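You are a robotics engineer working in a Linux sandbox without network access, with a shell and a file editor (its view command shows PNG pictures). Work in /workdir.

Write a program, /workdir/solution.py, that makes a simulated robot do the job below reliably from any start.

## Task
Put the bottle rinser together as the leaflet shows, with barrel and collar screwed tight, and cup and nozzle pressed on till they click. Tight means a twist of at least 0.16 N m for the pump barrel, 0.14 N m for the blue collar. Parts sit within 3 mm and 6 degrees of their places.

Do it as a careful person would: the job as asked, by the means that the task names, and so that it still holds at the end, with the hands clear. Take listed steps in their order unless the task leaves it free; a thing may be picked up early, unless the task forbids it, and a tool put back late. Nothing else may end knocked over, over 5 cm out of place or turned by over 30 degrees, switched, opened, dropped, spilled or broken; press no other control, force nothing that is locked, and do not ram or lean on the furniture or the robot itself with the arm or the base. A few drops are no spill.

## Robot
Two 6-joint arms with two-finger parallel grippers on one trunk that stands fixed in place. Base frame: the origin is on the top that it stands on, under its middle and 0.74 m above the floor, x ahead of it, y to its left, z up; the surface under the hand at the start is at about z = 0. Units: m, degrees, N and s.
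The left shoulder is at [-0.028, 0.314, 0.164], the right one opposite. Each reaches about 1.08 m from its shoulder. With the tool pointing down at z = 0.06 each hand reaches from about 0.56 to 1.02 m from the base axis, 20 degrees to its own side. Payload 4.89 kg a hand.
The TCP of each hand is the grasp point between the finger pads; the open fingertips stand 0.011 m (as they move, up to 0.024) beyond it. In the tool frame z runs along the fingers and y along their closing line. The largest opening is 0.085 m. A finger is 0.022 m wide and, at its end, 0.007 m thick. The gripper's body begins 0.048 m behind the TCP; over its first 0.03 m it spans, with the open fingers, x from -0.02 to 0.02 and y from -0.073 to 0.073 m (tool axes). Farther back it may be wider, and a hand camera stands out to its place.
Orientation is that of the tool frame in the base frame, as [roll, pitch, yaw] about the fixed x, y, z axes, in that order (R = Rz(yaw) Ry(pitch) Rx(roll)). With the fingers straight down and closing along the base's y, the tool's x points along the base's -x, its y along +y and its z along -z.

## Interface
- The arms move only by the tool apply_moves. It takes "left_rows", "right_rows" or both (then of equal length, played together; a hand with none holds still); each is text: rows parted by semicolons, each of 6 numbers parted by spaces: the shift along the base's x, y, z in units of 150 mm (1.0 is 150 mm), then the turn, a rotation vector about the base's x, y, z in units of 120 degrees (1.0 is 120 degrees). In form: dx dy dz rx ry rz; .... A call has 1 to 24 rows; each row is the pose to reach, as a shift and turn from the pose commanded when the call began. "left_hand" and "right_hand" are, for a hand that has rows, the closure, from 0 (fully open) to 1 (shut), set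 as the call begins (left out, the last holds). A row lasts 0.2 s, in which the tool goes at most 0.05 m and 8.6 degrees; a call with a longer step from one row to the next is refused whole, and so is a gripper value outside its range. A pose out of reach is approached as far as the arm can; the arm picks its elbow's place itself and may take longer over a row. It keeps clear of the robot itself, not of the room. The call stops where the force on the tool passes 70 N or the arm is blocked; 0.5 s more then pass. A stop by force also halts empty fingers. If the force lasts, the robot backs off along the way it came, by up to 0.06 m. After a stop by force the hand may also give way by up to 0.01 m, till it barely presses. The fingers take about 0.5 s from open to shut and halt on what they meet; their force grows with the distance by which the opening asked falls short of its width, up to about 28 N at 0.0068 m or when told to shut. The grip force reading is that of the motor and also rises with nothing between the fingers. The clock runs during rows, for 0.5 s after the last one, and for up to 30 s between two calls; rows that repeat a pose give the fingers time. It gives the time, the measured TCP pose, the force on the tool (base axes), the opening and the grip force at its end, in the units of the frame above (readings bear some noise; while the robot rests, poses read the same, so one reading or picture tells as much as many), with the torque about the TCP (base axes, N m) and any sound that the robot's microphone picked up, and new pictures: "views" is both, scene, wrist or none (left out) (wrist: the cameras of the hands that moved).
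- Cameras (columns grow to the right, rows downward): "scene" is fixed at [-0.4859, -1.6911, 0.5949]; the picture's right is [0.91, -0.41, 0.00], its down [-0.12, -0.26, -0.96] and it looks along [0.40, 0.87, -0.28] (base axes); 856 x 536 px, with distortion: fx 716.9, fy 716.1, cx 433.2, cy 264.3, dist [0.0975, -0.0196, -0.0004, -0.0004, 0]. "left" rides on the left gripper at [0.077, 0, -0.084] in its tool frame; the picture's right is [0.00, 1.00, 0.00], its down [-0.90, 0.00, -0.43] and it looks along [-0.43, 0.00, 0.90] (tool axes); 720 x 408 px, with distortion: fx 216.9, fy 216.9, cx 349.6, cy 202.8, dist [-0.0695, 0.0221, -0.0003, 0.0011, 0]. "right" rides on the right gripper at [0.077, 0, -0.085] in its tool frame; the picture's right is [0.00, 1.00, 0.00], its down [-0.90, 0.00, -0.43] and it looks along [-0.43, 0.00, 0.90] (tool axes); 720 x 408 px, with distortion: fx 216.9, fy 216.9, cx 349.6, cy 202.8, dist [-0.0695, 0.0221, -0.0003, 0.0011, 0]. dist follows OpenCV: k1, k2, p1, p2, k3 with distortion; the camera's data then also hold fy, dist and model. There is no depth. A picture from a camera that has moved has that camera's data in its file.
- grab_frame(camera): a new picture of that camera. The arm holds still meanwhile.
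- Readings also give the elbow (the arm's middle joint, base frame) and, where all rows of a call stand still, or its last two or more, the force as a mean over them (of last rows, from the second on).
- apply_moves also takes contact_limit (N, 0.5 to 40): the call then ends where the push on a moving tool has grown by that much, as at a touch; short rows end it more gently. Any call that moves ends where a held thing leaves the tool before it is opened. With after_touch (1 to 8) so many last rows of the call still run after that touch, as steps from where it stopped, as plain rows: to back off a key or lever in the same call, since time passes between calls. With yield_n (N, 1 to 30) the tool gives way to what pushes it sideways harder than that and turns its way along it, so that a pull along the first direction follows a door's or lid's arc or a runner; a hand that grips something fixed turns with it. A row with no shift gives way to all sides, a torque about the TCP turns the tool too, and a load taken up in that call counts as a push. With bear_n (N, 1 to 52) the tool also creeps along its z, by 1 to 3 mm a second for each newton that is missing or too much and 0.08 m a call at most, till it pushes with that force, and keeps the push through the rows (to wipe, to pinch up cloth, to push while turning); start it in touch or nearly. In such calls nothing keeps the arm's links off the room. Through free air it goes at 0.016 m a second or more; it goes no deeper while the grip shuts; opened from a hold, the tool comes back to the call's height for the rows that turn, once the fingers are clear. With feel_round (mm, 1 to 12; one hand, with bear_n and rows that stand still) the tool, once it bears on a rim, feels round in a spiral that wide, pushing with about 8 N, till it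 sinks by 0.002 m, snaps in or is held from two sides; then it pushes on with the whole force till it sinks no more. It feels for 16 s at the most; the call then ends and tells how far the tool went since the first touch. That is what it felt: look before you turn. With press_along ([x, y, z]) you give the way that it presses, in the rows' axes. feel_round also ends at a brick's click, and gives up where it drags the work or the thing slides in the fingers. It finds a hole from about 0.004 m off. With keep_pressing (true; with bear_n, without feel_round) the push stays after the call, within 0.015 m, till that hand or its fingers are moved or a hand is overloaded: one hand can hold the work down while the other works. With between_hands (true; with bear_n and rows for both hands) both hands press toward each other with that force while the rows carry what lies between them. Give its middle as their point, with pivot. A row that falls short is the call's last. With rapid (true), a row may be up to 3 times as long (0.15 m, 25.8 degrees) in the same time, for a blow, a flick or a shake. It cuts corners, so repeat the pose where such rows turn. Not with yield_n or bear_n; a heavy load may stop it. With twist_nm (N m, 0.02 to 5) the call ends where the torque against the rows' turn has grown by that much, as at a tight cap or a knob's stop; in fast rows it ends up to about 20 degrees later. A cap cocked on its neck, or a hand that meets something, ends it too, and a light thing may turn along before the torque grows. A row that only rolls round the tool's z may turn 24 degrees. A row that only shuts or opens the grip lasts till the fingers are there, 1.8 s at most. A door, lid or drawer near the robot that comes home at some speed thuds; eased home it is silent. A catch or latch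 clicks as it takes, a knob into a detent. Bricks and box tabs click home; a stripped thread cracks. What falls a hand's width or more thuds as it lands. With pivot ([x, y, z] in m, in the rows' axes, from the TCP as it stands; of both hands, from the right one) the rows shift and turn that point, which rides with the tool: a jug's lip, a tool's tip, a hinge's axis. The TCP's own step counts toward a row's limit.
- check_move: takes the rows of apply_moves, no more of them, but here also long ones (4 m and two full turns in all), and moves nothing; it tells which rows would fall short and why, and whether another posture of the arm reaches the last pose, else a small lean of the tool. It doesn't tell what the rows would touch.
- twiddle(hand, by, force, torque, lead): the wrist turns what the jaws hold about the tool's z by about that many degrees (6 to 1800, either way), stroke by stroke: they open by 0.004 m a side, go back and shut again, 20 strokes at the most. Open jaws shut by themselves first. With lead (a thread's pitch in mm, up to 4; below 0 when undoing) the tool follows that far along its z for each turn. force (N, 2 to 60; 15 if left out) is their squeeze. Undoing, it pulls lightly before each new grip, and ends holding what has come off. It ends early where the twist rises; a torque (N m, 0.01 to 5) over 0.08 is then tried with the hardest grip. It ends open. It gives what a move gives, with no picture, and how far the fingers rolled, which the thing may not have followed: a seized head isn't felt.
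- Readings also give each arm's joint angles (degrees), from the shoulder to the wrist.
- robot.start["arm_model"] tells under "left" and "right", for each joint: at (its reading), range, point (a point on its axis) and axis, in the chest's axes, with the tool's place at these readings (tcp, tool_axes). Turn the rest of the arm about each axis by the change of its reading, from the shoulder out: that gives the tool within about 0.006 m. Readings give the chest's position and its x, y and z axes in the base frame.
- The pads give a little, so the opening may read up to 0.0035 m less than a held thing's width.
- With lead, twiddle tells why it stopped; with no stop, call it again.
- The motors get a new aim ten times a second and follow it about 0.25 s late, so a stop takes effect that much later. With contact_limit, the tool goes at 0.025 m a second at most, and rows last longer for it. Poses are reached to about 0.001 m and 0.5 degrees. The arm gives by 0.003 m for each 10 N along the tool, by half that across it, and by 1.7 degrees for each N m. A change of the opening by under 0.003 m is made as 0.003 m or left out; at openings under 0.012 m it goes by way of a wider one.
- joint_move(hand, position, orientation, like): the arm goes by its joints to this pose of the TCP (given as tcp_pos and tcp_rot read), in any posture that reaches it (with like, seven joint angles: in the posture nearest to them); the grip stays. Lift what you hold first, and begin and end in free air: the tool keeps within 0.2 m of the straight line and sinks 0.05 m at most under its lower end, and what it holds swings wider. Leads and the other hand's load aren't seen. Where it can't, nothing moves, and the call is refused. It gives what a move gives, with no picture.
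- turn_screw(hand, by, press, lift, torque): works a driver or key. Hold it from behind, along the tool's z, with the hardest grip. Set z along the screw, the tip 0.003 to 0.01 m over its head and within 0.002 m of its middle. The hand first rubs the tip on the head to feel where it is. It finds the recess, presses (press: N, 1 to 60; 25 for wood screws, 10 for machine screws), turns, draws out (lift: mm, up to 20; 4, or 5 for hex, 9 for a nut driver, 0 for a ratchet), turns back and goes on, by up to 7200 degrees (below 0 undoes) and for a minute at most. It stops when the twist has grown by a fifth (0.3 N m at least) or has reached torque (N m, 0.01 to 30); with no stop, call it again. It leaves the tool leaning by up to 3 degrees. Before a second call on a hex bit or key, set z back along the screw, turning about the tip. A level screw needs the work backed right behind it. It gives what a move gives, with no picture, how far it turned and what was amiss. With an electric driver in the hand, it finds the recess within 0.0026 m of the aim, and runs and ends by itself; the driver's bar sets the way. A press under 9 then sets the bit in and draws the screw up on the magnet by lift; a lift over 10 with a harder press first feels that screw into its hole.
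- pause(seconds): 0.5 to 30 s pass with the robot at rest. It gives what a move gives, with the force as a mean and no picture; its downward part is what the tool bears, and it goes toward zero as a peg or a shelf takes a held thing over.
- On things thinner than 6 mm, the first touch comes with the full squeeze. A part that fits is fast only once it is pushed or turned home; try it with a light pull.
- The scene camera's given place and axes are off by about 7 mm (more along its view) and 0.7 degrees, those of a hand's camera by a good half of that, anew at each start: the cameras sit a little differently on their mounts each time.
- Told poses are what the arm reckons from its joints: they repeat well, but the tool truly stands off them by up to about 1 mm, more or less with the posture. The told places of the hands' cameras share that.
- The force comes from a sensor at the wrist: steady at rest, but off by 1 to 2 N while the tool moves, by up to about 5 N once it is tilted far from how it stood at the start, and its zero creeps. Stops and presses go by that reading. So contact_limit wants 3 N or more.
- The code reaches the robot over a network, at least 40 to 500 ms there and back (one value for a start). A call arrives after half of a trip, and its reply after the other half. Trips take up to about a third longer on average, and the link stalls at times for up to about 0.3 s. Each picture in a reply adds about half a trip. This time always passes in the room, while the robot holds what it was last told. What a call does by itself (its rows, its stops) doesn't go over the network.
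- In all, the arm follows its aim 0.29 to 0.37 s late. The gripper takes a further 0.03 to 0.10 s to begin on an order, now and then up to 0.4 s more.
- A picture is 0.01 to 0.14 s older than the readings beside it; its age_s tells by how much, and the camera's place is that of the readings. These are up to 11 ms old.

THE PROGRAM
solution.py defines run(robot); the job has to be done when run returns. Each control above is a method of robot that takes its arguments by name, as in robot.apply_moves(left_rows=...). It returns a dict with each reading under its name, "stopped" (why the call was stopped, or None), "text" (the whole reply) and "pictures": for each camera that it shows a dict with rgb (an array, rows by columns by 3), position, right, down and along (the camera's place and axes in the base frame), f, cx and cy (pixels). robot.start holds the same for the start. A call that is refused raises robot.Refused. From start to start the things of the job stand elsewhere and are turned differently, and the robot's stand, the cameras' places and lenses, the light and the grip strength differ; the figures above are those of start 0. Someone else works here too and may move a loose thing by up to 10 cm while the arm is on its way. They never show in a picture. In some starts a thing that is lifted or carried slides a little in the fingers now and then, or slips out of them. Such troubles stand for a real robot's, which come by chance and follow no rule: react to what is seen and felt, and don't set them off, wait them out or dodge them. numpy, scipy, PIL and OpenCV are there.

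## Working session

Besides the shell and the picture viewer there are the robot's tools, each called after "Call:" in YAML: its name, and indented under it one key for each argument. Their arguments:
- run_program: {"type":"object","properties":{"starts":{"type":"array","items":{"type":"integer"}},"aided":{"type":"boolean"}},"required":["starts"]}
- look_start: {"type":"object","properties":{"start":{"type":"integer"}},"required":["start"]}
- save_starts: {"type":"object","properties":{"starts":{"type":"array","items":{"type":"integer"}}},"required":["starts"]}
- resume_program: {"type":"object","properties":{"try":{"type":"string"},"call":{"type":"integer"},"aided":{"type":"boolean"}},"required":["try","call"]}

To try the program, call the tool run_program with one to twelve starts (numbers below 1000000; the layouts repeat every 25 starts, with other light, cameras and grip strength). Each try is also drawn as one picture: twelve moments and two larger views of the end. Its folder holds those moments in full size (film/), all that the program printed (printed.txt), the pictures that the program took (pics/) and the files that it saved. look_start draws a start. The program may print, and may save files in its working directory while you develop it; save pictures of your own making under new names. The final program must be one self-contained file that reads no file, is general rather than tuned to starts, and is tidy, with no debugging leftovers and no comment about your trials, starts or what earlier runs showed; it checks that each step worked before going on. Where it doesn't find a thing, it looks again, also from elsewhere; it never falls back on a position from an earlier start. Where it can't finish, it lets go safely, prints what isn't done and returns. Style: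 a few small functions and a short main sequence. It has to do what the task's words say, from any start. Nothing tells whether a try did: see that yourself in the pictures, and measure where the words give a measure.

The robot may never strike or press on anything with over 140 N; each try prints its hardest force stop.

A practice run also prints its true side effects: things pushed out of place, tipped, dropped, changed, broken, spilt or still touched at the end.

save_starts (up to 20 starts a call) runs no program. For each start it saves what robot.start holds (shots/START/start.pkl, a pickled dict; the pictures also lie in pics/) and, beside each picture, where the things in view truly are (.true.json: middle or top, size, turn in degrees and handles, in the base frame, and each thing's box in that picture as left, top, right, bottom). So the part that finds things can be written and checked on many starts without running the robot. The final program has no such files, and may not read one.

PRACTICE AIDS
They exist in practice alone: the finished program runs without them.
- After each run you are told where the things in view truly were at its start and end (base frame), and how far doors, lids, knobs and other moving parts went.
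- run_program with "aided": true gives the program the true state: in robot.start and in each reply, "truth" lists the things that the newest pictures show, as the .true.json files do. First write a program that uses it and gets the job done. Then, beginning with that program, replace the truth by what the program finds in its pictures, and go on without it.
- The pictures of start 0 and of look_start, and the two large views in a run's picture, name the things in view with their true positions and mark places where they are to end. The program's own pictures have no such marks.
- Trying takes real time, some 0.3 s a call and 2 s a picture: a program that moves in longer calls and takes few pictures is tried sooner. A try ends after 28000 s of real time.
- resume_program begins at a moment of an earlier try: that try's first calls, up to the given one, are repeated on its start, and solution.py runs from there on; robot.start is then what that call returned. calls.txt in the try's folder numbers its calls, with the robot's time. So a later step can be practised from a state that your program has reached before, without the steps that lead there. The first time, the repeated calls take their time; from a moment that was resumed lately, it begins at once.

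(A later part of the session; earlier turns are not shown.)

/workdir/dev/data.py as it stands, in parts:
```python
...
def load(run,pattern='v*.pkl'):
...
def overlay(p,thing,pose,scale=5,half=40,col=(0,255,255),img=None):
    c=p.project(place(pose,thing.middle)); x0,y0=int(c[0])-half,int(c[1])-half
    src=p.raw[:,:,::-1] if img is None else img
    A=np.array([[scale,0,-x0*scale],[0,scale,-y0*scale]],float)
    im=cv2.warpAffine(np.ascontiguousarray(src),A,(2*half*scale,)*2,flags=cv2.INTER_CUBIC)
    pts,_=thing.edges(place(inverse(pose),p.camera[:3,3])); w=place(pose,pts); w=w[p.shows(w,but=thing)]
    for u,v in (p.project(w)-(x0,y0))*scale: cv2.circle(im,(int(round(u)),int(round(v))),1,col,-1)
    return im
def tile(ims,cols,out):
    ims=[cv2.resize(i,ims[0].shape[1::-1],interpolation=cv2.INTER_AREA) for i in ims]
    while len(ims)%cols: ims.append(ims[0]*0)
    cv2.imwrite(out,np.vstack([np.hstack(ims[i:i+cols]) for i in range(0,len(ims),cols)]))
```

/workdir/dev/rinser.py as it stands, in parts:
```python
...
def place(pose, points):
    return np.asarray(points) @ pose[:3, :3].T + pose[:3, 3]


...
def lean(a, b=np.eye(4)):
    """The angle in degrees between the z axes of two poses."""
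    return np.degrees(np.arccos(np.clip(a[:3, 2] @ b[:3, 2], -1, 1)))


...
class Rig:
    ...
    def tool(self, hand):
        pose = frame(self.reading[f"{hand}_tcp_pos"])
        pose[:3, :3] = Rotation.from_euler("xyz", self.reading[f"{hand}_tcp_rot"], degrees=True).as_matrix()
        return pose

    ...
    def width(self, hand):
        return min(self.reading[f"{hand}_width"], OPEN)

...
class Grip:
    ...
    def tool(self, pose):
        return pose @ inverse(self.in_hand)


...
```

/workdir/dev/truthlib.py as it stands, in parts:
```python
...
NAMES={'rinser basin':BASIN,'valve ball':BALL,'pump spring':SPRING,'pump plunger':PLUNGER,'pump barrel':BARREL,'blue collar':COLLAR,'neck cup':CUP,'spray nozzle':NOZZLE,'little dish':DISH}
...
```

```bash
cd /workdir && cat dev/s7_*.py
```

```text
# ---------------------------------------------------------------- picking up and setting down

HOVER, RISE = 0.08, 0.05  # how far back the hand stops to look, and how far a part is first lifted
SAFE_GAP = 4 * MM
STEEPEST = 62  # degrees that the hand may lean when it sets a part down
SEATS = {BARREL: 0.005, BALL: 0.011, SPRING: 0.011, PLUNGER: 0.071, COLLAR: 0.076, CUP: 0.126, NOZZLE: 0.14}


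@dataclass
class Grip:
    """A way to hold a part."""
    hand: str
    part: Part
    taken_from: np.ndarray  # the part's pose on the table
    swivel: np.ndarray  # how it turns there, in its own frame, as the fingers close
    in_hand: np.ndarray  # its pose in the tool frame
    width: float  # the fingers' gap on it
    opening: float  # and on their way to it

    def tool(self, pose):
        return pose @ inverse(self.in_hand)


def seat_of(rig, part):
    return shifted(rig.things[BASIN], SEATS[part] * Z)


def grip_pose(part, pose, waist, slant, bearing, roll):
    """The tool pose whose pads close on a part at a (radius, height), with the fingertips off what it rests on."""
    radius, height = waist
    if slant or lean(pose) > 1:
        height = min(height, 0.7 * part.height)
    tips = aimed(place(pose, height * Z), slant, bearing, roll) @ frame(0.012 * Z)
    tips[2, 3] = max(tips[2, 3], part.lowest(pose) + 0.002 + 0.011 * np.sin(np.radians(slant)))
    return backed(tips, fingertip(2 * radius))


def handling_course(tool):
    return [tool, backed(tool, HOVER / 2), backed(tool, HOVER), shifted(tool, RISE * Z)]


def grips_at(rig, part, pose, hands, slants, waist, skew):
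    """Yields the merit and the grip for each way to close on a waist, that many degrees out of square (90: end to end)."""
    lying, gripped = np.hypot(*pose[:2, 2]) > 0.1, spun(pose, place(pose, waist[1] * Z), np.fmod(skew, 90))
    bearings = np.degrees(np.arctan2(pose[1, 2], pose[0, 2])) + skew + np.arange(0, 360, 180 if lying else 15)
    tools = [grip_pose(part, gripped, waist, slant, bearing, roll)
             for slant, bearing in product(slants, bearings) for roll in ((0, 180) if slant else (0,))]
    courses, width, swivel = np.array([handling_course(tool) for tool in tools]), 2 * waist[0], inverse(pose) @ gripped
    for hand, slack in product(hands, (0.024, 0.012)):
        fingers = hand_balls(width + slack)
        for tool, gap in zip(tools, room_along(rig, hand, courses, width + slack, skip=[part])):
            if gap > SAFE_GAP and (part.gap(place(inverse(pose) @ tool, fingers[:, :3])) > fingers[:, 3] + 2 * MM).all():
                merit = min(gap, 0.02) + slack / 4 - 0.002 * stride(joints_for(hand, tool)[0], rig.joints(hand))
                squared = pose if lying else frame_along(pose[:3, 3], pose[:3, 2], tool[:3, 1])
                grip = Grip(hand, part, squared, swivel, inverse(tool) @ squared @ swivel, width, width + slack)
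                yield merit + 0.002 * rig.whim(), grip


def grips(rig, part, pose, hands, slants):
    """Yields the ways to take a part that rests at this pose: square ones first, and of those the roomiest."""
    holds = [(waist, 0) for waist in part.waists[:1 if lean(pose) < 1 else None]]
    if 45 < lean(pose) < 135:
        holds += product(part.waists, (20, -20))
        holds += [((part.height / 2,) * 2, 90)] if part.height < 0.06 else []
    for hold in holds:
        for _, grip in sorted(grips_at(rig, part, pose, hands, slants, *hold), key=lambda pair: -pair[0]):
            yield grip


def free_spots(rig, part):
    """Bare places, well within the table and off the shoulders' sweep, where a part could be set down."""
    places = square((6, 12), 0.035).reshape(-1, 3) + (0.33, -0.02, 0.03)
    room = [thing.gap(place(inverse(pose), places)) for thing, pose in rig.things.items() if thing is not part]
    room.append(np.linalg.norm(places - POLE[0, :3], axis=1) - 0.12)
    room += [np.linalg.norm((places - place(MIRROR[hand], SHOULDER))[:, :2], axis=1) - 0.2 for hand in HANDS]
    room, spots = np.min(room, axis=0), []
    for k in np.argsort(0.08 * np.linalg.norm(places - middle_of(rig, BASIN), axis=1) - np.minimum(room, 0.11)):
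        if room[k] > part.span + 0.01 and all(np.linalg.norm(places[k] - spot) > 0.07 for spot in spots):
            spots.append(places[k])
    return spots[:12]


def set_downs(rig, grip, tilts):
    """Yields poses in which a part, held like this, can be set down on the table."""
    for tilt in tilts:
        poses = [grip.part.resting(0 * X, tilt, bearing) @ frame(turn=spin * Z)
                 for bearing in range(0, 360, 20) for spin in ((0, 180) if tilt % 180 else (0,))]
        poses = np.array([pose for pose in poses if lean(grip.tool(pose), POINTING_DOWN) < STEEPEST])
        for spot in free_spots(rig, grip.part) if len(poses) else ():
            there = shifted(poses, spot * (1, 1, 0))
            courses = np.array([handling_course(grip.tool(pose)) for pose in there])
            gaps = room_along(rig, grip.hand, courses, grip.opening, skip=[grip.part])
            yield from (there[k] for k in np.argsort(-gaps)[:6 if tilt % 180 else 1] if gaps[k] > 2 * SAFE_GAP)


def plan_move(rig, part, pose, hands, set_down_count):
    """The grip, and the pose to set the part down in, that start its way into one of the hands, upright."""
    if not set_down_count:
        return next(((grip, None) for grip in grips(rig, part, pose, hands, [0])), None) if lean(pose) < 1 else None
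    tilts = [0] if set_down_count == 1 else [tilt for tilt in sorted(part.tilts) if tilt < 180][::-1]
    moves = ((grip, target) for grip in grips(rig, part, pose, HANDS, (0, 20, 33, 45, 55))
             for target in islice(set_downs(rig, grip, tilts), 6))
    return next((move for move in islice(moves, 60) if plan_move(rig, part, move[1], hands, set_down_count - 1)), None)


def look_round(rig, hand):
    """A picture from here and, if there is room to roll the wrist, one from another side."""
    tool, pictures = rig.tool(hand), []
    for roll in (80, -80, 50, -50):
        poses = line(tool, tool @ frame(turn=roll * Z))
        joints = joints_for(hand, poses)
        if np.abs(joints - rig.joints(hand)).max() < 90 and clearance(
                rig, hand, joints, rig.carried(hand), fellow=rig.body(other(hand))).min() > 0.01:
            play(rig, hand, [*poses, poses[-1]])
            pictures.append(snap(rig, hand))
            glide(rig, hand, tool)
            break
    return pictures + [snap(rig, hand)]


def check_grip(rig, picture):
    """Raises Trouble, after noting the new pose, if a picture shows that the held part has slid in the fingers."""
    grip, fits = rig.held[picture.hand], []
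    pads, down = (fingertip(grip.width) - 0.012) * Z, -picture.tool[2, :3] * (1, 0, 1)
    for turn, drop in [(0, 0), *product((-24, -12, 0, 12, 24), (0.002, 0.007))][:1 if grip.part is BALL else None]:
        def slid(values):
            return frame(pads + drop * down + (values[0], 0, values[1]), (turn + values[2]) * Y) @ shifted(grip.in_hand, -pads)

        values, matched = fit(grip.part, [picture], lambda v, _: inverse(rig.mounts[grip.hand]) @ slid(v), (0.002, 0.002, 4))
        fits.append((matched + 0.15 * (not fits), slid(values)))
    in_hand = max(fits, key=lambda pair: pair[0])[1]
    print('grip', grip.part.name, np.round([f[0] for f in fits], 2), turn_between(grip.in_hand, in_hand)[1].round(1), ((in_hand - grip.in_hand)[:3, 3] * 1000).round(1))  # DEBUG
    if distance(in_hand, grip.in_hand) > 4.5 * MM or lean(in_hand, grip.in_hand) > 4 and grip.part is not BALL:
        rig.held[grip.hand] = replace(grip, in_hand=in_hand)
        raise Trouble(f"the {grip.part.name} has slid in the fingers")


def pick_up(rig, grip):
    """Takes a part and lifts it; returns False if a close look shows that it lies otherwise than planned."""
    hand, part, planned = grip.hand, grip.part, grip.taken_from
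    go(rig, hand, backed(grip.tool(planned @ grip.swivel), HOVER))
    set_width(rig, hand, grip.opening)
    if not review_around(rig, part, look_round(rig, hand)):
        return False
    pose = frame_along(rig.things[part][:3, 3], rig.things[part][:3, 2], planned[:3, 1])
    tool = grip.tool(pose @ grip.swivel)
    gap = room_along(rig, hand, np.array([handling_course(tool)]), grip.opening, skip=[part])[0]
    if distance(planned, pose) > 0.015 or lean(planned, pose) > 10 or gap < SAFE_GAP / 2:
        return False
    glide(rig, hand, backed(tool, HOVER - 0.02))
    if not glide(rig, hand, tool, 0.005, contact_limit=5):
        glide(rig, hand, tool)
        set_width(rig, hand, 0)
    if abs(rig.width(hand) - grip.width) > 4 * MM:
        set_width(rig, hand, grip.opening)
        glide(rig, hand, backed(tool, HOVER))
        raise Trouble(f"the fingers did not close on the {part.name}")
    in_hand = inverse(rig.tool(hand)) @ pose @ grip.swivel
    in_hand[1, 3] = grip.in_hand[1, 3]
    rig.held[hand] = replace(grip, in_hand=in_hand)
    del rig.things[part]
    glide(rig, hand, shifted(rig.tool(hand), RISE * Z))
    return True


def unload(rig, hand):
    """Rises by as much as the arm has given under its push."""
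    push = max(rig.reading[f"{hand}_wrist_force"][2], 0)
    glide(rig, hand, shifted(rig.tool(hand), 0.3 * MM * push * Z))


def let_go(rig, hand):
    """Opens the fingers and draws them back clear of the part."""
    set_width(rig, hand, rig.held.pop(hand).width + 0.012)
    glide(rig, hand, backed(rig.tool(hand), HOVER), 0.01)


def set_down(rig, hand, pose):
    """Lowers the held part till it touches the table, and leaves it there in this pose."""
    grip = rig.held[hand]
    go(rig, hand, shifted(grip.tool(pose), RISE * Z))
    check_grip(rig, snap(rig, hand))
    glide(rig, hand, shifted(grip.tool(pose), 0.015 * Z))
    glide(rig, hand, shifted(grip.tool(pose), -0.004 * Z), 0.002, contact_limit=3)
    print('set down', grip.part.name, ((rig.tool(hand) - grip.tool(pose))[:3, 3] * 1000).round(1))  # DEBUG
    let_go(rig, hand)
    rig.things[grip.part] = pose


def empty_hands(rig):
    """Sets down what a hand still holds after a step that went wrong."""
    for hand, grip in list(rig.held.items()):
        rig.last_seen[grip.part] = place(rig.tool(hand) @ grip.in_hand, grip.part.middle)
        if rig.width(hand) < 3 * MM:
            del rig.held[hand]
            snap(rig, hand)  # DEBUG
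            continue
        target = next(set_downs(rig, grip, sorted(grip.part.tilts)), None)
        if target is None:
            raise Trouble(f"there is no place to put the {grip.part.name} down")
        set_down(rig, hand, target)


def stand_ready(rig, part):
    """Stands a part where a hand that can work over the basin can take it from above; returns that grip."""
    for attempt in range(8):
        if part not in rig.things:
            search(rig, part)
        if part is BARREL and not attempt and 45 < lean(rig.things[part]) < 135:
            look_at_barrel_end(rig)
        hands = [hand for hand in HANDS if len(free_arc(rig, hand, part)) > 7]
        moves = (plan_move(rig, part, rig.things[part], hands, count) for count in range(3))
        grip, target = next(filter(None, moves), (None, None))
        if grip is None:
            raise Trouble(f"no hand can get at the {part.name}")
        print('move', part.name, grip.hand, hands, 'slant', round(lean(grip.tool(grip.taken_from), POINTING_DOWN)), round(grip.opening, 3), None if target is None else (target[:3, 3].round(3), round(lean(target))))  # DEBUG
        if target is None:
            return grip
        if pick_up(rig, grip):
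            set_down(rig, grip.hand, target)
    raise Trouble(f"the {part.name} could not be stood ready")


def fetch(rig, part):
    """Gets a part into a hand, upright and gripped from above; returns the hand."""
    for _ in range(4):
        grip = stand_ready(rig, part)
        if pick_up(rig, grip):
            return grip.hand
    raise Trouble(f"the {part.name} could not be got hold of")
```

```bash
cd /workdir && cat dev/s8_*.py; cat dev/wrapper.py dev/rec.py dev/build.sh
```

```text
# ---------------------------------------------------------------- putting the rinser together

ROLL_STEP = 8  # degrees
BOSS_TOP = 0.0205
# The height of each part's foot when it is let go, or when it first meets its thread or its catch.
ENGAGED = {BARREL: 0.014, BALL: 0.091, SPRING: 0.051, PLUNGER: 0.071, COLLAR: 0.085, CUP: 0.128, NOZZLE: 0.142}
TIGHT = {BARREL: 0.16, COLLAR: 0.14}  # N m
PUSH = 12  # N, while screwing


def stack_top(rig):
    return max([BASIN.height] + [SEATS[part] + part.height for part in rig.fitted])


def free_arc(rig, hand, part):
    """The longest run of clockwise rolls, as tool poses over a part's seat, for which there is room."""
    low = shifted(rig.things[BASIN], (SEATS[part] if part in TIGHT else ENGAGED[part]) * Z)
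    tools = [shifted(grip_pose(part, frame(), part.waists[0], 0, -roll, 0), low[:3, 3]) for roll in range(0, 360, ROLL_STEP)]
    rise = (stack_top(rig) + 0.015 - low[2, 3]) * Z
    courses = np.array([[tool, shifted(tool, rise)] for tool in tools])
    free = np.tile(room_along(rig, hand, courses, 2 * part.waists[0, 0] + 0.014, skip=[part, *rig.fitted]) > 0.007, 2)
    rolls = np.tile(joints_for(hand, tools)[:, 5], 2)
    runs = [[]]
    for k in range(len(free)):
        if not free[k] or abs(rolls[k] - rolls[k - 1]) > 2 * ROLL_STEP:
            runs.append([])
        if free[k]:
            runs[-1].append(tools[k % len(tools)])
    return max(runs, key=len)


def foot_of(rig, hand):
    return (rig.tool(hand) @ rig.held[hand].in_hand)[:3, 3]


def over_basin(rig, hand, roll, height):
    """The tool pose, rolled like `roll`, that holds the part upright on the basin's axis with its foot at a height."""
    in_hand = rig.held[hand].in_hand
    return frame_along(rig.things[BASIN][:3, 3] + height * Z, Z, (roll @ in_hand)[:3, 1]) @ inverse(in_hand)


def line_up(rig, hand):
    """Carries the held part over the basin and centres it there by sight; returns the rolls that it can take."""
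    part = rig.held[hand].part
    for _ in range(4):
        arc, before = free_arc(rig, hand, part), rig.things[BASIN]
        if not arc:
            raise Trouble(f"the {hand} hand has no room over the basin")
        if part not in TIGHT:
            arc = arc[len(arc) // 6:len(arc) - len(arc) // 6]
            arc = [arc[np.argmin(stride(joints_for(hand, arc), rig.joints(hand)))]]
        go(rig, hand, over_basin(rig, hand, arc[0], stack_top(rig) + 0.015))
        picture = snap(rig, hand)
        if not review(rig, BASIN, [picture]):
            raise Trouble("the basin is not where it was")
        if distance(before, rig.things[BASIN]) < 0.006:
            check_grip(rig, picture)
            return arc
    raise Trouble("the basin does not stay still")


def lower_in(rig, hand, roll):
    """Lowers the held part into its place, feeling for the opening if it lands on a rim."""
    part, mouth = rig.held[hand].part, stack_top(rig) if rig.fitted else BOSS_TOP
    engaged, above = ENGAGED[part], over_basin(rig, hand, roll, stack_top(rig) + 0.015)
    for _ in range(2):
        glide(rig, hand, over_basin(rig, hand, roll, max(mouth + 0.008, engaged)))
    lowest = over_basin(rig, hand, roll, engaged - (0 if part in (BALL, SPRING) else 0.004))
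    for feeling in ({}, {"feel_round": 4}, {"feel_round": 6}, None):
        touched = glide(rig, hand, shifted(rig.tool(hand), (lowest - rig.tool(hand))[2, 3] * Z), 0.003, contact_limit=3.5)
        print('lowered', part.name, bool(touched), round((foot_of(rig, hand)[2] - engaged) * 1000, 1))  # DEBUG
        if not touched or foot_of(rig, hand)[2] < engaged + 0.003:
            return
        if feeling is not None:
            play(rig, hand, [rig.tool(hand)] * 5, bear_n=8, **feeling)
            unload(rig, hand)
    glide(rig, hand, shifted(rig.tool(hand), (above - rig.tool(hand))[2, 3] * Z), 0.01)
    raise Trouble(f"the {part.name} does not go in")


def turn(rig, hand, degrees, step=ROLL_STEP, **options):
    """Turns the tool clockwise about the held part's axis; returns why it was stopped, or None."""
    for some in np.array_split(np.arange(degrees // step), degrees // step // 25 + 1):
        tool, foot = rig.tool(hand), foot_of(rig, hand)
        if play(rig, hand, [spun(tool, foot, -step * (k + 1)) for k in range(len(some))], **options):
            break
    return rig.reading["stopped"]


def tighten(rig, hand):
    """Turns on by a little at a time till the twist is twice what is asked; returns the twist."""
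    play(rig, hand, [rig.tool(hand)] * 3, bear_n=PUSH)
    for _ in range(8):
        turn(rig, hand, 2, 1, bear_n=PUSH)
        twist = rig.reading[f"{hand}_ft_torque"][2]
        if twist > 2 * TIGHT[rig.held[hand].part]:
            break
    return twist


def screw_tight(rig, hand, arc):
    """Screws the held part down stroke by stroke, pushing so that the basin stays still, till it is tight."""
    grip, stroke, height = rig.held[hand], ROLL_STEP * (len(arc) - 2), ENGAGED[rig.held[hand].part]
    for _ in range(1600 // stroke + 2):
        play(rig, hand, [rig.tool(hand)] * 3, bear_n=PUSH)
        start, twist = rig.tool(hand), 0
        if turn(rig, hand, stroke, bear_n=PUSH, twist_nm=0.25):
            twist = tighten(rig, hand)
        height += (rig.tool(hand) - start)[2, 3]
        print('stroke', grip.part.name, twist, round((height - SEATS[grip.part]) * 1000, 1), round((foot_of(rig, hand)[2] - SEATS[grip.part]) * 1000, 1))  # DEBUG
        unload(rig, hand)
        if twist > 2 * TIGHT[grip.part]:
            if height > SEATS[grip.part] + 0.004:
                raise Trouble(f"the {grip.part.name} jams before it is down")
            return
        set_width(rig, hand, grip.width + 0.012)
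        rolls = arc[:np.argmin([np.linalg.norm(turn_between(roll, rig.tool(hand))) for roll in arc[1:]]) + 2]
        axis = np.append(foot_of(rig, hand)[:2] - rig.things[BASIN][:2, 3], 0)
        play(rig, hand, [shifted(over_basin(rig, hand, roll, height), axis) for roll in [*rolls[::-1], arc[0]]])
        set_width(rig, hand, 0)
    raise Trouble(f"the {grip.part.name} does not get tight")


def press_home(rig, hand):
    """Presses the held part down till it clicks."""
    part = rig.held[hand].part
    for push in (12, 24, 34):
        if not rig.clicked:
            play(rig, hand, [rig.tool(hand)] * 6, bear_n=push)
            print('press', part.name, push, rig.clicked, round((foot_of(rig, hand)[2] - SEATS[part]) * 1000, 1))  # DEBUG
    unload(rig, hand)
    if not rig.clicked:
        raise Trouble(f"the {part.name} does not click")


def fit_part(rig, part):
    hand = fetch(rig, part)
    arc = line_up(rig, hand)
    rig.clicked = False
    lower_in(rig, hand, arc[0])
    if part in TIGHT:
        screw_tight(rig, hand, arc)
    elif part in (CUP, NOZZLE):
        press_home(rig, hand)
    let_go(rig, hand)
    rig.fitted.append(part)
    rig.things[part] = seat_of(rig, part)
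    snap(rig, hand)  # DEBUG
    if part in (BALL, SPRING):  # DEBUG
        tool = rig.tool(hand)  # DEBUG
        try: go(rig, hand, shifted(tool, rig.things[BASIN][:3, 3] + 0.24 * Z - place(tool, rig.mounts[hand][:3, 3]))); snap(rig, hand)  # DEBUG
        except NoWay: pass  # DEBUG


def insist(rig, step, part):
    """Does a step with a part, and tries again when it goes wrong."""
    rig.robot.tag = part.name  # DEBUG
    for rig.setbacks in range(7):
        try:
            empty_hands(rig)
            return step(rig, part)
        except Trouble as trouble:
            print(f"Trying again: {trouble}.")
    raise Trouble(f"the {part.name} could not be fitted")


def run(robot):
    rig = Rig(robot)
    try:
        take_stock(rig)
        for part in LOOSE[::-1]:
            insist(rig, stand_ready, part)
        for part in LOOSE:
            insist(rig, fit_part, part)
        print("The rinser is put together.")
    except Trouble as trouble:
        print(f"Stopped: {trouble}. Not fitted: {', '.join(part.name for part in LOOSE if part not in rig.fitted)}.")
import sys
sys.path.insert(0,'/workdir/dev')
import rinser
from rec import logged
_init=rinser.Rig.__init__
def init(s,robot): _init(s,robot); robot.rig=s
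rinser.Rig.__init__=init
def run(robot): logged(rinser.run,robot)
"""Development only: wraps the robot, keeps every picture with readings and truth."""
import pickle, numpy as np, time
class Recorder:
    def __init__(s, robot, verbose=True):
        s._r=robot; s.start=robot.start; s.last=robot.start; s.truth={}; s.n=0; s.tag=''; s.calls=0; s.verbose=verbose
        s._note(robot.start,'start')
    def _note(s,d,name):
        if 'left_tcp_pos' in d: s.last=d
        t=d.get('truth'); fresh={}
        if t:
            for th in (t['things'] if isinstance(t,dict) else t):
                if th['name']!='leaflet' or abs(th['centre'][1])<.62: fresh.setdefault(th['name'],th)
            s.truth.update(fresh)
        for cam,p in (d.get('pictures') or {}).items():
            if cam=='scene': continue
            rec=dict(p); rec.update(cam=cam,truth=dict(s.truth),fresh=fresh,tag=s.tag,call=s.calls,
                read={k:v for k,v in s.last.items() if k not in('pictures','truth','arm_model','text')})
            rig=s.__dict__.get('rig')
            if rig: rec['state']=dict(things={k.name:v for k,v in rig.things.items()},held={h:(g.part.name,g.in_hand,g.width) for h,g in rig.held.items()},mounts=dict(rig.mounts),fitted=[p.name for p in rig.fitted])
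            if s.verbose: print(f'      [v{s.n+1:03d} #{s.calls}]')
            s.n+=1; pickle.dump(rec,open(f'v{s.n:03d}_{cam[0]}_{s.tag}.pkl','wb'))
        return d
    def __getattr__(s,name):
        f=getattr(s._r,name)
        if name=='Refused' or not callable(f): return f
        def call(**kw):
            s.calls+=1
            d=f(**kw)
            if s.verbose and name!='grab_frame':
                opts={k:(round(v,3) if isinstance(v,float) else v) for k,v in kw.items() if not k.endswith('_rows') and k!='views'}
                h='left' if 'left_rows' in kw else 'right'
                if (opts or d.get('stopped')) and 'left_tcp_pos' in d:
                    heard=[l for l in d['text'].split('\n') if 'heard' in l or 'felt' in l or 'feel' in l]
                    print(f"      #{s.calls} t={d['t']} {h[0]} {opts} pos={d[h+'_tcp_pos']} rot={d[h+'_tcp_rot']} F={d[h+'_wrist_force']} T={d[h+'_ft_torque']} w={d[h+'_width']} {heard or ''} {(d.get('stopped') or '')[:100]}")
                elif 'heard' in d['text']:
                    print(f"      #{s.calls} t={d['t']}",[l for l in d['text'].split('\n') if 'heard' in l])
                odd=[l for l in d['text'].split('\n') if any(w in l for w in ('short','reach','itself','clear'))]
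                if odd: print(f"NOTE #{s.calls} t={d.get('t')}",odd)
            return s._note(d,name)
        return call

import contextlib, traceback
def logged(work,robot):
    with open('log.txt','w',buffering=1) as f, contextlib.redirect_stdout(f):
        try: work(Recorder(robot))
        except Exception: traceback.print_exc(file=f); bad=True
        else: bad=False
    if bad: print('CRASH (see log)')
#!/bin/bash
cd /workdir/dev; cat s[0-9]_*.py > rinser.py
```

```bash
cd /workdir/dev && cat data.py inhand.py ed.py truthlib.py resume.py; cat world.py
```

```text
"""Development only: load recorded pictures."""
import glob,pickle,os,rinser as M,numpy as np,cv2
from truthlib import *
class _R: pass
def load(run,pattern='v*.pkl'):
    run=run if run.startswith('/') else '/workdir/runs/'+run
    s=int(run.split('start')[-1])
    first=sorted(glob.glob(run+'/v00[12]_*_.pkl'))
    r=_R()
    if first:
        recs=[pickle.load(open(f,'rb')) for f in first]
        r.start=dict(recs[0]['read'],pictures={x['cam']:x for x in recs})
    else: r.start=pickle.load(open(f'/workdir/shots/{s}/start.pkl','rb'))
    rig=M.Rig(r); pics=[]
    for f in sorted(glob.glob(run+'/'+pattern)):
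        rec=pickle.load(open(f,'rb'))
        if rec.get('cam') not in M.HANDS: continue
        st=rec.get('state')
        if st:
            import copy; rig=copy.copy(rig); N={t.name:t for t in M.THINGS}
            rig.things={N[k]:v for k,v in st['things'].items()}; rig.mounts=st['mounts']; rig.fitted=[N[k] for k in st['fitted']]
            rig.held={h:M.Grip(h,N[n],ih,np.eye(4),ih,w,w) for h,(n,ih,w) in st['held'].items()}
        rig.reading=rec['read']; p=M.Picture(rig,rec['cam'],rec['rgb']); p.tag=rec.get('tag',os.path.basename(f)[5:-4]); p.truth=rec['truth']; p.fresh=rec.get('fresh'); p.file=f; p.raw=rec['rgb']; p.read=rec['read']; p.call=rec.get('call'); pics.append(p)
    return rig,pics
def overlay(p,thing,pose,scale=5,half=40,col=(0,255,255),img=None):
    c=p.project(place(pose,thing.middle)); x0,y0=int(c[0])-half,int(c[1])-half
    src=p.raw[:,:,::-1] if img is None else img
    A=np.array([[scale,0,-x0*scale],[0,scale,-y0*scale]],float)
    im=cv2.warpAffine(np.ascontiguousarray(src),A,(2*half*scale,)*2,flags=cv2.INTER_CUBIC)
    pts,_=thing.edges(place(inverse(pose),p.camera[:3,3])); w=place(pose,pts); w=w[p.shows(w,but=thing)]
    for u,v in (p.project(w)-(x0,y0))*scale: cv2.circle(im,(int(round(u)),int(round(v))),1,col,-1)
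    return im
def tile(ims,cols,out):
    ims=[cv2.resize(i,ims[0].shape[1::-1],interpolation=cv2.INTER_AREA) for i in ims]
    while len(ims)%cols: ims.append(ims[0]*0)
    cv2.imwrite(out,np.vstack([np.hstack(ims[i:i+cols]) for i in range(0,len(ims),cols)]))
"""Development only: true vs believed pose of held parts."""
import sys
from data import *
INV={v:k for k,v in NAMES.items()}
for run in sys.argv[1:]:
    rig,pics=load(run); out=[]
    for p in pics:
        for h,g in p.rig.held.items():
            t=p.fresh.get(INV[g.part])
            if not t or h!=p.hand: out.append(f"{os.path.basename(p.file)[1:4]} {g.part.name} ?"); continue
            P=p.tool@g.in_hand; d=p.tool[:3,:3].T@(np.array(t['centre'])-place(P,g.part.middle))*1000
            out.append(f"{os.path.basename(p.file)[1:4]} {g.part.name} {d.round(0).astype(int).tolist()} t{(t['tilt']-lean(P)) if g.part is not BALL else 0:.0f}")
    print(run[-2:],' | '.join(out).replace(', ',','))
"""Development only: sub(file, old, new) and redef(file, name, text)."""
import re
def sub(f,old,new):
    s=open('/workdir/dev/'+f).read(); assert s.count(old)==1,(f,old[:60],s.count(old)); open('/workdir/dev/'+f,'w').write(s.replace(old,new))
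def redef(f,name,text):
    s=open('/workdir/dev/'+f).read(); m=re.search(r'^(def|class) '+name+r'\b.*?(?=\n\n\n|\Z)',s,re.S|re.M); assert m,name
    new=s[:m.start()]+text.strip('\n')+s[m.end():] if text.strip() else s[:m.start()].rstrip('\n')+s[m.end():]
    open('/workdir/dev/'+f,'w').write(new.rstrip('\n')+'\n')
"""Development only: truth -> poses."""
from rinser import *
NAMES={'rinser basin':BASIN,'valve ball':BALL,'pump spring':SPRING,'pump plunger':PLUNGER,'pump barrel':BARREL,'blue collar':COLLAR,'neck cup':CUP,'spray nozzle':NOZZLE,'little dish':DISH}
def true_pose(part,t):
    az=t['yaw']+(90 if part is BARREL else 0)
    P=frame(turn=(0,0,az))@frame(turn=(0,t['tilt'] if part is not BALL else 0,0))
    P[:3,3]=np.array(t['centre'])-P[:3,:3]@part.middle
    return P
def true_leaflet(t):
    return frame((t['centre'][0],t['centre'][1],0),(0,0,t['yaw']+90))@frame((-0.02,0,0))
def fill(rig,truth):
    for n,t in truth.items():
        if n in NAMES: rig.things[NAMES[n]]=true_pose(NAMES[n],t)
        if n=='leaflet': rig.things[LEAFLET]=true_leaflet(t)
"""Development only: rebuilds a Rig from a recorded picture, for resume_program."""
import sys,glob,pickle
sys.path.insert(0,'/workdir/dev')
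import rinser as M
def rig_from(robot,run,v):
    run='/workdir/runs/'+run
    recs=[pickle.load(open(f,'rb')) for f in sorted(glob.glob(run+'/v00[12]_*_.pkl'))]
    now=robot.start
    robot.start=dict(recs[0]['read'],pictures={x['cam']:x for x in recs})
    rig=M.Rig(robot); robot.rig=rig; rig.reading=now
    st=pickle.load(open(glob.glob(run+f'/v{v:03d}_*.pkl')[0],'rb'))['state']; N={t.name:t for t in M.THINGS}
    rig.things={N[k]:p for k,p in st['things'].items()}; rig.mounts=st['mounts']; rig.fitted=[N[k] for k in st['fitted']]
    rig.held={h:M.Grip(h,N[n],ih,M.np.eye(4),ih,w,w+.024) for h,(n,ih,w) in st['held'].items()}
    return rig
"""Development only: a toy world for dry runs (no pictures: find() answers from the truth)."""
import os, pickle, sys, time, numpy as np, rinser as M, layouts, truthlib
from fake import Fake
from rinser import *
class World(Fake):
    def __init__(s,start):
        Fake.__init__(s,start); s.poses={}; s.held={}; s.turned={}; s.tag=''; s.pics=0
        for n,t in s.things.items():
            if n=='leaflet': s.poses[LEAFLET]=truthlib.true_leaflet(t)
            elif n in truthlib.NAMES:
                p=truthlib.NAMES[n]
                s.poses[p]=p.resting(np.array(t['centre']),p.tilts[0],t['yaw']+((85+180*(start//25%2)) if p is BARREL else 0)) if p in(BARREL,NOZZLE) else p.resting(np.array(t['centre']))
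    def tool(s,h):
        T=frame(s.state[h+'_tcp_pos']); T[:3,:3]=Rotation.from_euler('xyz',s.state[h+'_tcp_rot'],degrees=True).as_matrix(); return T
    def apply_moves(s,**kw):
        h='left' if 'left_rows' in kw else 'right'; T0=s.tool(h); w0=s.state[h+'_width']
        d=Fake.apply_moves(s,**kw); T=s.tool(h); d[h+'_ft_torque']=[0,0,0]
        if h+'_hand' in kw:
            if kw[h+'_hand']==1:
                for p in LOOSE:
                    if p in s.poses and p.gap(place(inverse(s.poses[p]),place(T,np.array([[0,.001,.015],[0,p.waists[0,0]-.001,.018],[0,0,.008]])))).min()<.004 and (np.linalg.norm(s.poses[p][:2,3]-s.poses[BASIN][:2,3])>.01 or p is getattr(s,'last',None)):
                        ih=inverse(T)@s.poses[p]; a=ih[:3,2]; c=place(ih,place(inverse(ih),.008*Z)*Z); ih=frame(c*(1,0,1),np.degrees(np.cross(a,unit(a*(1,0,1)))*1.02))@shifted(ih,-c) if .9>abs(a[1])>.1 else ih
                        s.held[h]=p,ih; d[h+'_width']=p.height if abs(s.held[h][1][1,2])>.9 else 2*min(p.waists,key=lambda w:abs(w[1]-place(inverse(s.held[h][1]),.008*Z)[2]))[0]; s.last=p
            elif h in s.held: s.held.pop(h)
        if h in s.held:
            p,ih=s.held[h]; dz=0; P=T@ih
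            over=np.linalg.norm(P[:2,3]-s.poses[BASIN][:2,3])<.005
            low=(p.profile@(abs(np.hypot(*P[:2,2])),-P[2,2])).max()
            if 'bear_n' in kw and over:
                if p in TIGHT:
                    s.turned[p]=s.turned.get(p,0)-turn_between(T0,T)[2]
                    if s.turned[p]>1080: d['stopped']='twist' if 'twist_nm' in kw else None; d[h+'_ft_torque']=[0,0,0 if 'twist_nm' in kw else .6]
                    dz=SEATS[p]+.009*max(0,1-s.turned[p]/1080)-P[2,3]
                elif kw['bear_n']>20: d['text']='heard: snap'; dz=SEATS[p]-P[2,3]
            elif 'contact_limit' in kw:
                floor=(ENGAGED[p] if p not in(BALL,SPRING) else .011) if over else low
                if P[2,3]<floor: dz=floor-P[2,3]; d['stopped']='touch'
            d[h+'_tcp_pos'][2]+=dz; s.poses[p]=s.tool(h)@ih
        if 'views' in kw: s.pics+=1; d=dict(d,pictures=s.start['pictures'])
        return d
def patch(w):
    def find(thing,pictures,around=.3*X,within=(.45,.66)):
        P=w.poses.get(thing)
        if P is None: return None,0
        m=place(P,thing.middle)
        if (np.abs(m[:2]-around[:2])>np.array(within)+.01).any() or not any(p.shows(place(P,thing.cloud[:20]),thing).mean()>.5 for p in pictures): return None,0
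        if thing is not LEAFLET: P=thing.resting(m,min(thing.tilts,key=lambda t:abs(t-lean(P))),np.degrees(np.arctan2(P[1,2],P[0,2])) if lean(P)>1 else 0)
        return (flipped(P) if thing is BARREL and os.environ.get('BLIND') and lean(P)>45 else P),.7
    M.find=find; M.fit=lambda thing,pics,model,spread,reaches=0:(np.zeros(len(spread)),1.0 if pics else 0); M.right_way_round=lambda pose,before,pictures:(pose if lean(pose,w.poses[BARREL])<90 else flipped(pose)) if max(facing(p,q) for p in pictures for q in (pose,flipped(pose)))>(.85 if os.environ.get('BLIND') else .65) else (pose if lean(pose,before)<90 else flipped(pose))
if __name__=='__main__':
    import io,contextlib,traceback
    for st in map(int,sys.argv[2:]):
        w=World(st); patch(w); t=time.time(); buf=io.StringIO()
        with contextlib.redirect_stdout(buf):
            try: M.run(w)
            except Exception: traceback.print_exc(file=buf)
        out=buf.getvalue(); open(f'/tmp/dry{st}.txt','w').write(out)
        print(st,'sim',w.state['t'],'calls',w.calls,'pics',w.pics,'cpu',round(time.time()-t),'moves',out.count('move '))
        print(''.join('   '+l+'\n' for l in out.split('\n') if sys.argv[1]=='v' or any(k in l for k in('Trying','Stopped','Error','fake','File'))),end='',flush=True)
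```

```bash
cd /workdir/runs && grep -n -B6 -A3 "Trying again" 014_start64/log.txt 015_start59/log.txt | cut -c1-260 | head -90
```

```text
014_start64/log.txt-41-review collar 0.012 0.9 [-0.5 -1.1  0. ] 0
014_start64/log.txt-42-review nozzle 0.012 0.84 [-0.4 -0.7  0. ] 94
014_start64/log.txt-43-      #68 t=165.9 r {'contact_limit': 5} pos=[0.4224, -0.1718, 0.0284] rot=[179.7, 33.3, -70.6] F=[0.4, -0.2, 0.3] T=[0.06, 0.04, 0.02] w=0.0384  
014_start64/log.txt-44-      #70 t=168.3 r {'right_hand': 1.0} pos=[0.4217, -0.1717, 0.0299] rot=[-179.8, 33.0, -70.8] F=[0.2, -0.1, 0.3] T=[0.07, 0.03, 0.02] w=0.014  
014_start64/log.txt-45-      [v025 #71]
014_start64/log.txt-46-      #73 t=175.1 r {} pos=[0.4313, 0.0467, 0.1424] rot=[132.2, -17.1, -172.2] F=[-0.2, -0.3, -0.3] T=[0.16, 0.0, -0.04] w=0.0 ['heard: thud'] stopped in row 19 (right hand): the held thing left the tool; the commanded pose is now the me
014_start64/log.txt:47:Trying again: the right arm did not arrive: stopped in row 19 (right hand): the held thing left the tool; the commanded pose is now the measured one.
014_start64/log.txt-48-      [v026 #74]
014_start64/log.txt-49-      #75 t=177.1 r {'right_hand': 0.694} pos=[0.4312, 0.0465, 0.1423] rot=[132.0, -17.0, -172.1] F=[0.0, -0.5, -0.3] T=[0.16, 0.01, -0.03] w=0.026  
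014_start64/log.txt-50-      [v027 #78]
--
014_start64/log.txt-61-face 1 0.29
014_start64/log.txt-62-review nozzle 0.012 0.85 [-0.1 -0.4  0. ] 94
014_start64/log.txt-63-      #88 t=205.7 r {'contact_limit': 5} pos=[0.4531, 0.1646, 0.0287] rot=[-179.6, 33.0, -106.8] F=[0.7, -1.0, 0.2] T=[0.16, 0.05, 0.09] w=0.038  
014_start64/log.txt-64-      #90 t=207.8 r {'right_hand': 1.0} pos=[0.452, 0.165, 0.0287] rot=[179.8, 33.0, -107.1] F=[0.7, -1.3, 0.1] T=[0.17, 0.09, 0.1] w=0.014  
014_start64/log.txt-65-      [v031 #91]
014_start64/log.txt-66-      #93 t=215.5 r {} pos=[0.3779, 0.1713, 0.1857] rot=[160.7, -55.4, 142.0] F=[-0.7, 0.1, -0.3] T=[0.17, -0.02, -0.1] w=0.0 ['heard: thud'] stopped in row 24 (right hand): the held thing left the tool; the commanded pose is now the mea
014_start64/log.txt:67:Trying again: the right arm did not arrive: stopped in row 24 (right hand): the held thing left the tool; the commanded pose is now the measured one.
014_start64/log.txt-68-      [v032 #94]
014_start64/log.txt-69-      #95 t=217.8 r {'right_hand': 0.694} pos=[0.3779, 0.1716, 0.1861] rot=[160.6, -55.4, 142.2] F=[-0.6, -0.3, -0.4] T=[0.18, -0.03, -0.1] w=0.026  
014_start64/log.txt-70-      [v033 #98]
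--
015_start59/log.txt-41-review basin 0 0.7 [-0.1 -0.2 -0. ] 0
015_start59/log.txt-42-review spring 0 0.67 [-0.4 -1.   0. ] 0
015_start59/log.txt-43-review nozzle 0 0.85 [-0.6 -0.2  0. ] 94
015_start59/log.txt-44-      #69 t=182.9 r {'contact_limit': 5} pos=[0.3552, -0.1727, 0.0274] rot=[179.6, -44.8, -119.5] F=[-1.9, -0.7, 1.0] T=[0.17, -0.23, 0.15] w=0.038  
015_start59/log.txt-45-      #71 t=185.2 r {'right_hand': 1.0} pos=[0.3552, -0.1725, 0.0275] rot=[-179.9, -45.2, -119.8] F=[-1.6, -0.2, 1.6] T=[0.15, -0.19, 0.15] w=0.0141  
015_start59/log.txt-46-      #72 t=186.8 r {} pos=[0.3551, -0.1733, 0.0774] rot=[-179.9, -45.1, -119.8] F=[-1.7, -0.8, 0.3] T=[0.12, -0.19, 0.11] w=0.0  stopped in row 4 (right hand): the held thing left the tool; the commanded pose is now the measured 
015_start59/log.txt:47:Trying again: the nozzle is not in the fingers.
015_start59/log.txt-48-      [v025 #73]
015_start59/log.txt-49-      [v026 #76]
015_start59/log.txt-50-spot nozzle 0.56 [ 0.392 -0.272  0.008]
--
015_start59/log.txt-181-review spring 0 0.65 [ 0.2 -0.9  0. ] 0
015_start59/log.txt-182-      #236 t=564.5 l {'contact_limit': 5} pos=[0.3453, -0.0441, 0.0678] rot=[-179.9, -0.1, 179.7] F=[-0.3, 0.5, -0.5] T=[-0.08, -0.06, 0.01] w=0.0479  
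015_start59/log.txt-183-      #238 t=567.5 l {'left_hand': 1.0} pos=[0.3454, -0.0442, 0.0678] rot=[-179.9, -0.1, -179.8] F=[-0.1, 0.3, 0.1] T=[-0.05, -0.02, 0.01] w=0.0236  
015_start59/log.txt-184-      [v050 #242]
015_start59/log.txt-185-review basin 0 0.72 [-0.2  0.   0. ] 0
015_start59/log.txt-186-grip spring [0.47 0.36 0.38 0.22 0.33 0.34 0.28 0.52 0.41 0.34 0.39] 8.8 [7.8 0.  0.3]
015_start59/log.txt:187:Trying again: the spring has slid in the fingers.
015_start59/log.txt-188-      [v051 #245]
015_start59/log.txt-189-grip spring [0.57 0.35 0.32 0.45 0.41 0.42 0.4  0.26 0.26 0.13 0.17] -6.3 [-7.3  0.   1.3]
015_start59/log.txt:190:Trying again: the spring has slid in the fingers.
015_start59/log.txt-191-      [v052 #249]
015_start59/log.txt-192-grip spring [0.77 0.49 0.54 0.56 0.43 0.64 0.58 0.69 0.5  0.26 0.38] -0.5 [-0.8  0.   2.4]
015_start59/log.txt-193-      #251 t=595.5 l {'contact_limit': 3} pos=[0.4369, -0.0544, 0.0681] rot=[-179.9, 2.3, 20.5] F=[-0.4, 0.8, 0.7] T=[-0.1, -0.08, 0.02] w=0.0236  stopped in row 11 (left hand): the force on the tool changed by as much as was asked; the
```

```bash
cd /workdir/dev && export OMP_NUM_THREADS=1 && ./build.sh && python inhand.py $(cd ../runs; ls -d 014_* 015_*) 2>&1 | cut -c1-900
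```

```text
51 025 nozzle [0,-1,-1] t-0 | 026 nozzle [1,0,5] t17 | 033 barrel [0,0,0] t0 | 034 barrel [0,0,0] t-0 | 092 barrel [1,0,1] t-0 | 093 barrel [0,0,1] t-0 | 096 barrel [-1,-1,-1] t0 | 097 barrel [-1,0,0] t-0 | 101 ball [0,0,0] t0 | 102 ball [1,0,0] t0 | 106 spring [0,0,0] t0 | 107 spring [0,0,0] t1 | 111 plunger [0,0,0] t0 | 112 plunger [1,0,0] t-0 | 116 collar [-1,0,0] t-0 | 117 collar [0,0,0] t-0 | 121 cup [1,0,0] t-0 | 122 cup [0,0,-2] t-0 | 126 nozzle [0,0,0] t1 | 127 nozzle [0,0,0] t-0
54 025 nozzle [0,1,-1] t1 | 026 nozzle [0,0,-1] t-0 | 029 collar [0,0,0] t0 | 030 collar [0,0,0] t0 | 037 barrel [-1,0,1] t-0 | 038 barrel [-1,0,2] t-0 | 041 barrel [0,0,0] t-0 | 042 barrel [0,-1,0] t-0 | 046 ball [-1,0,0] t0 | 047 ball [-1,-1,-1] t0 | 051 spring [0,0,-1] t-0 | 052 spring [-1,0,-1] t-0 | 056 plunger [0,0,0] t0 | 057 plunger [0,0,0] t-0 | 061 collar [0,0,0] t0 | 062 collar [1,-1,0] t-0 | 066 cup [0,0,0] t0 | 067 cup [0,0,-1] t-0 | 071 nozzle [0,0,0] t0 | 072 nozzle [-1,-1,0] t-0
55 025 nozzle [0,-1,0] t-0 | 026 nozzle [-1,0,0] t-0 | 030 barrel [0,-1,0] t-0 | 031 barrel [0,1,0] t-0 | 035 barrel [1,0,1] t0 | 036 barrel [0,0,1] t-0 | 039 barrel [0,0,0] t0 | 040 barrel [0,0,0] t-0 | 044 ball [0,-1,0] t0 | 045 ball [-1,0,-1] t0 | 049 spring [0,0,-1] t-0 | 050 spring [0,0,0] t-0 | 054 plunger [0,0,0] t0 | 055 plunger [0,-1,0] t-0 | 059 collar [-1,0,0] t-0 | 060 collar [0,0,-1] t-0 | 064 cup [0,-1,0] t-0 | 065 cup [0,-1,0] t0 | 069 nozzle [0,0,0] t0 | 070 nozzle [-1,0,0] t-0
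60 025 nozzle [-1,0,0] t1 | 026 nozzle [-1,0,0] t1 | 030 barrel [-10,0,-9] t-0 | 031 barrel [-10,0,-10] t180
62 025 nozzle [0,1,0] t1 | 026 nozzle [0,0,-1] t1 | 030 barrel [-1,0,0] t-0 | 031 barrel [0,1,0] t180
64 025 nozzle [-1,0,0] t-0 | 026 nozzle [0,-14,164] t39 | 031 nozzle [-2,0,-1] t-0 | 032 nozzle [-144,54,95] t83 | 037 nozzle [0,1,0] t-0 | 038 nozzle [1,1,-1] t1 | 042 barrel [-1,1,1] t-0 | 043 barrel [-2,0,0] t-0 | 046 barrel [1,-1,-1] t-0 | 047 barrel [0,0,1] t-0 | 055 ball [-1,0,0] t0 | 056 ball [-1,0,-3] t0 | 060 spring [0,1,0] t0 | 061 spring [-1,0,0] t-0 | 065 plunger [-1,1,0] t1 | 066 plunger [-1,0,0] t-0 | 070 collar [0,0,0] t0 | 071 collar [0,0,0] t-0 | 075 cup [0,1,0] t-0 | 076 cup [0,0,0] t-0 | 080 nozzle [0,0,0] t-0 | 081 nozzle [-1,0,1] t-0
50 
52 024 nozzle [1,0,-1] t1
53 025 nozzle [1,0,-1] t-0 | 028 collar [0,1,-1] t-0
56 025 nozzle [0,1,-1] t-0 | 028 nozzle [1,0,0] t-0 | 032 barrel [-1,0,0] t180
57 025 nozzle [0,0,0] t-0 | 028 plunger [0,1,-1] t-0 | 098 barrel [0,0,0] t0 | 102 barrel [0,0,1] t-0 | 105 barrel [1,0,0] t-0 | 109 ball [-1,0,0] t0 | 114 spring [0,0,-1] t-0 | 119 plunger [0,0,1] t-0 | 123 collar [0,0,1] t-0 | 127 cup [0,-1,0] t-0 | 131 nozzle [0,0,0] t-0
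58 024 nozzle [1,-1,1] t1 | 028 barrel [0,0,-1] t-1 | 032 barrel [-16,1,19] t40 | 033 barrel [-10,0,11] t22 | 042 barrel [0,1,1] t2 | 045 barrel [0,0,5] t-0 | 046 barrel [0,0,5] t1 | 047 barrel [0,0,3] t-0
59 030 nozzle [0,0,0] t1 | 034 barrel [1,0,0] t-2 | 038 barrel [1,0,2] t-0 | 041 barrel [0,1,0] t-0 | 045 ball [0,0,0] t0 | 050 spring [1,0,0] t-0 | 051 spring [-2,0,-1] t9 | 052 spring [1,0,-2] t2 | 055 spring [1,0,3] t-0 | 060 plunger [-1,0,0] t-0 | 064 collar [0,0,0] t-0 | 068 cup [0,0,0] t-0 | 072 nozzle [0,0,0] t-0
61 025 nozzle [2,0,-1] t-6 | 028 nozzle [-1,0,0] t1 | 035 barrel [-1,0,1] t0 | 038 barrel [0,0,0] t-0 | 039 barrel [1,0,-1] t-0 | 043 ball [0,0,0] t0 | 048 spring [0,-1,-1] t-0 | 053 plunger [0,0,0] t-0 | 057 collar [0,0,0] t1 | 061 cup [0,0,0] t-0 | 065 nozzle [0,0,0] t-0
63 025 nozzle [-1,0,0] t-0 | 029 barrel [-1,1,-1] t-0 | 032 barrel [0,0,-1] t-0 | 036 ball [0,0,0] t0 | 041 spring [0,1,-1] t-0 | 046 plunger [0,0,0] t-0 | 050 collar [0,-1,0] t-0 | 054 cup [0,0,0] t-0 | 058 nozzle [1,0,-1] t-0
65 025 nozzle [1,2,-1] t-0 | 028 nozzle [0,-1,1] t-0 | 032 barrel [1,-1,1] t-0 | 036 barrel [0,1,1] t-0 | 039 barrel [1,0,0] t-0 | 043 ball [0,0,0] t0 | 048 spring [-1,-1,-1] t-0 | 053 plunger [-1,-1,0] t-0 | 057 collar [1,1,0] t-0 | 061 cup [0,0,0] t-0 | 065 nozzle [1,-1,0] t-0
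66 025 nozzle [1,2,1] t1 | 029 barrel [0,0,1] t-0 | 032 barrel [0,1,0] t-0 | 033 barrel [0,0,0] t-0 | 037 ball [1,0,0] t0 | 042 spring [0,0,2] t-0 | 047 plunger [1,1,0] t-0 | 051 collar [0,0,0] t-0 | 055 cup [1,0,0] t-0 | 059 nozzle [1,-1,0] t-0
67 025 nozzle [0,0,0] t-1
```

```bash
cd /workdir/dev && export OMP_NUM_THREADS=1 && cat > t_grip.py <<'EOF'
"""Development only: held pictures with made-up slides."""
import sys,time,copy
from data import *
INV={v:k for k,v in NAMES.items()}
def held_pictures():
    out=[]
    for run in sorted(glob.glob('/workdir/runs/01[45]_*')):
        rig,pics=load(run)
        for p in pics:
            g=p.rig.held.get(p.hand)
            t=g and p.fresh.get(INV[g.part])
            if not t or p.rig.width(p.hand)<.003: continue
            P=p.tool@g.in_hand; d=p.tool[:3,:3].T@(np.array(t['centre'])-place(P,g.part.middle))*1000
            dt=(t['tilt']-lean(P)) if g.part is not BALL else 0
            if P[2,3]<.02: continue
            p.err=d; p.dt=dt; p.name=run[-2:]+os.path.basename(p.file)[:4]; out.append(p)
    return out
if __name__=='__main__':
    ps=held_pictures(); print(len(ps))
    ims=[]
    for part in LOOSE:
        sel=[p for p in ps if p.rig.held[p.hand].part is part and lean(p.rig.held[p.hand].in_hand,POINTING_DOWN)<5][::5][:4]
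        for p in sel:
            g=p.rig.held[p.hand]; ims.append(overlay(p,part,p.tool@g.in_hand,scale=2,half=70))
    tile(ims,7,'/tmp/held.png')
EOF
python t_grip.py
```

```text
123
```

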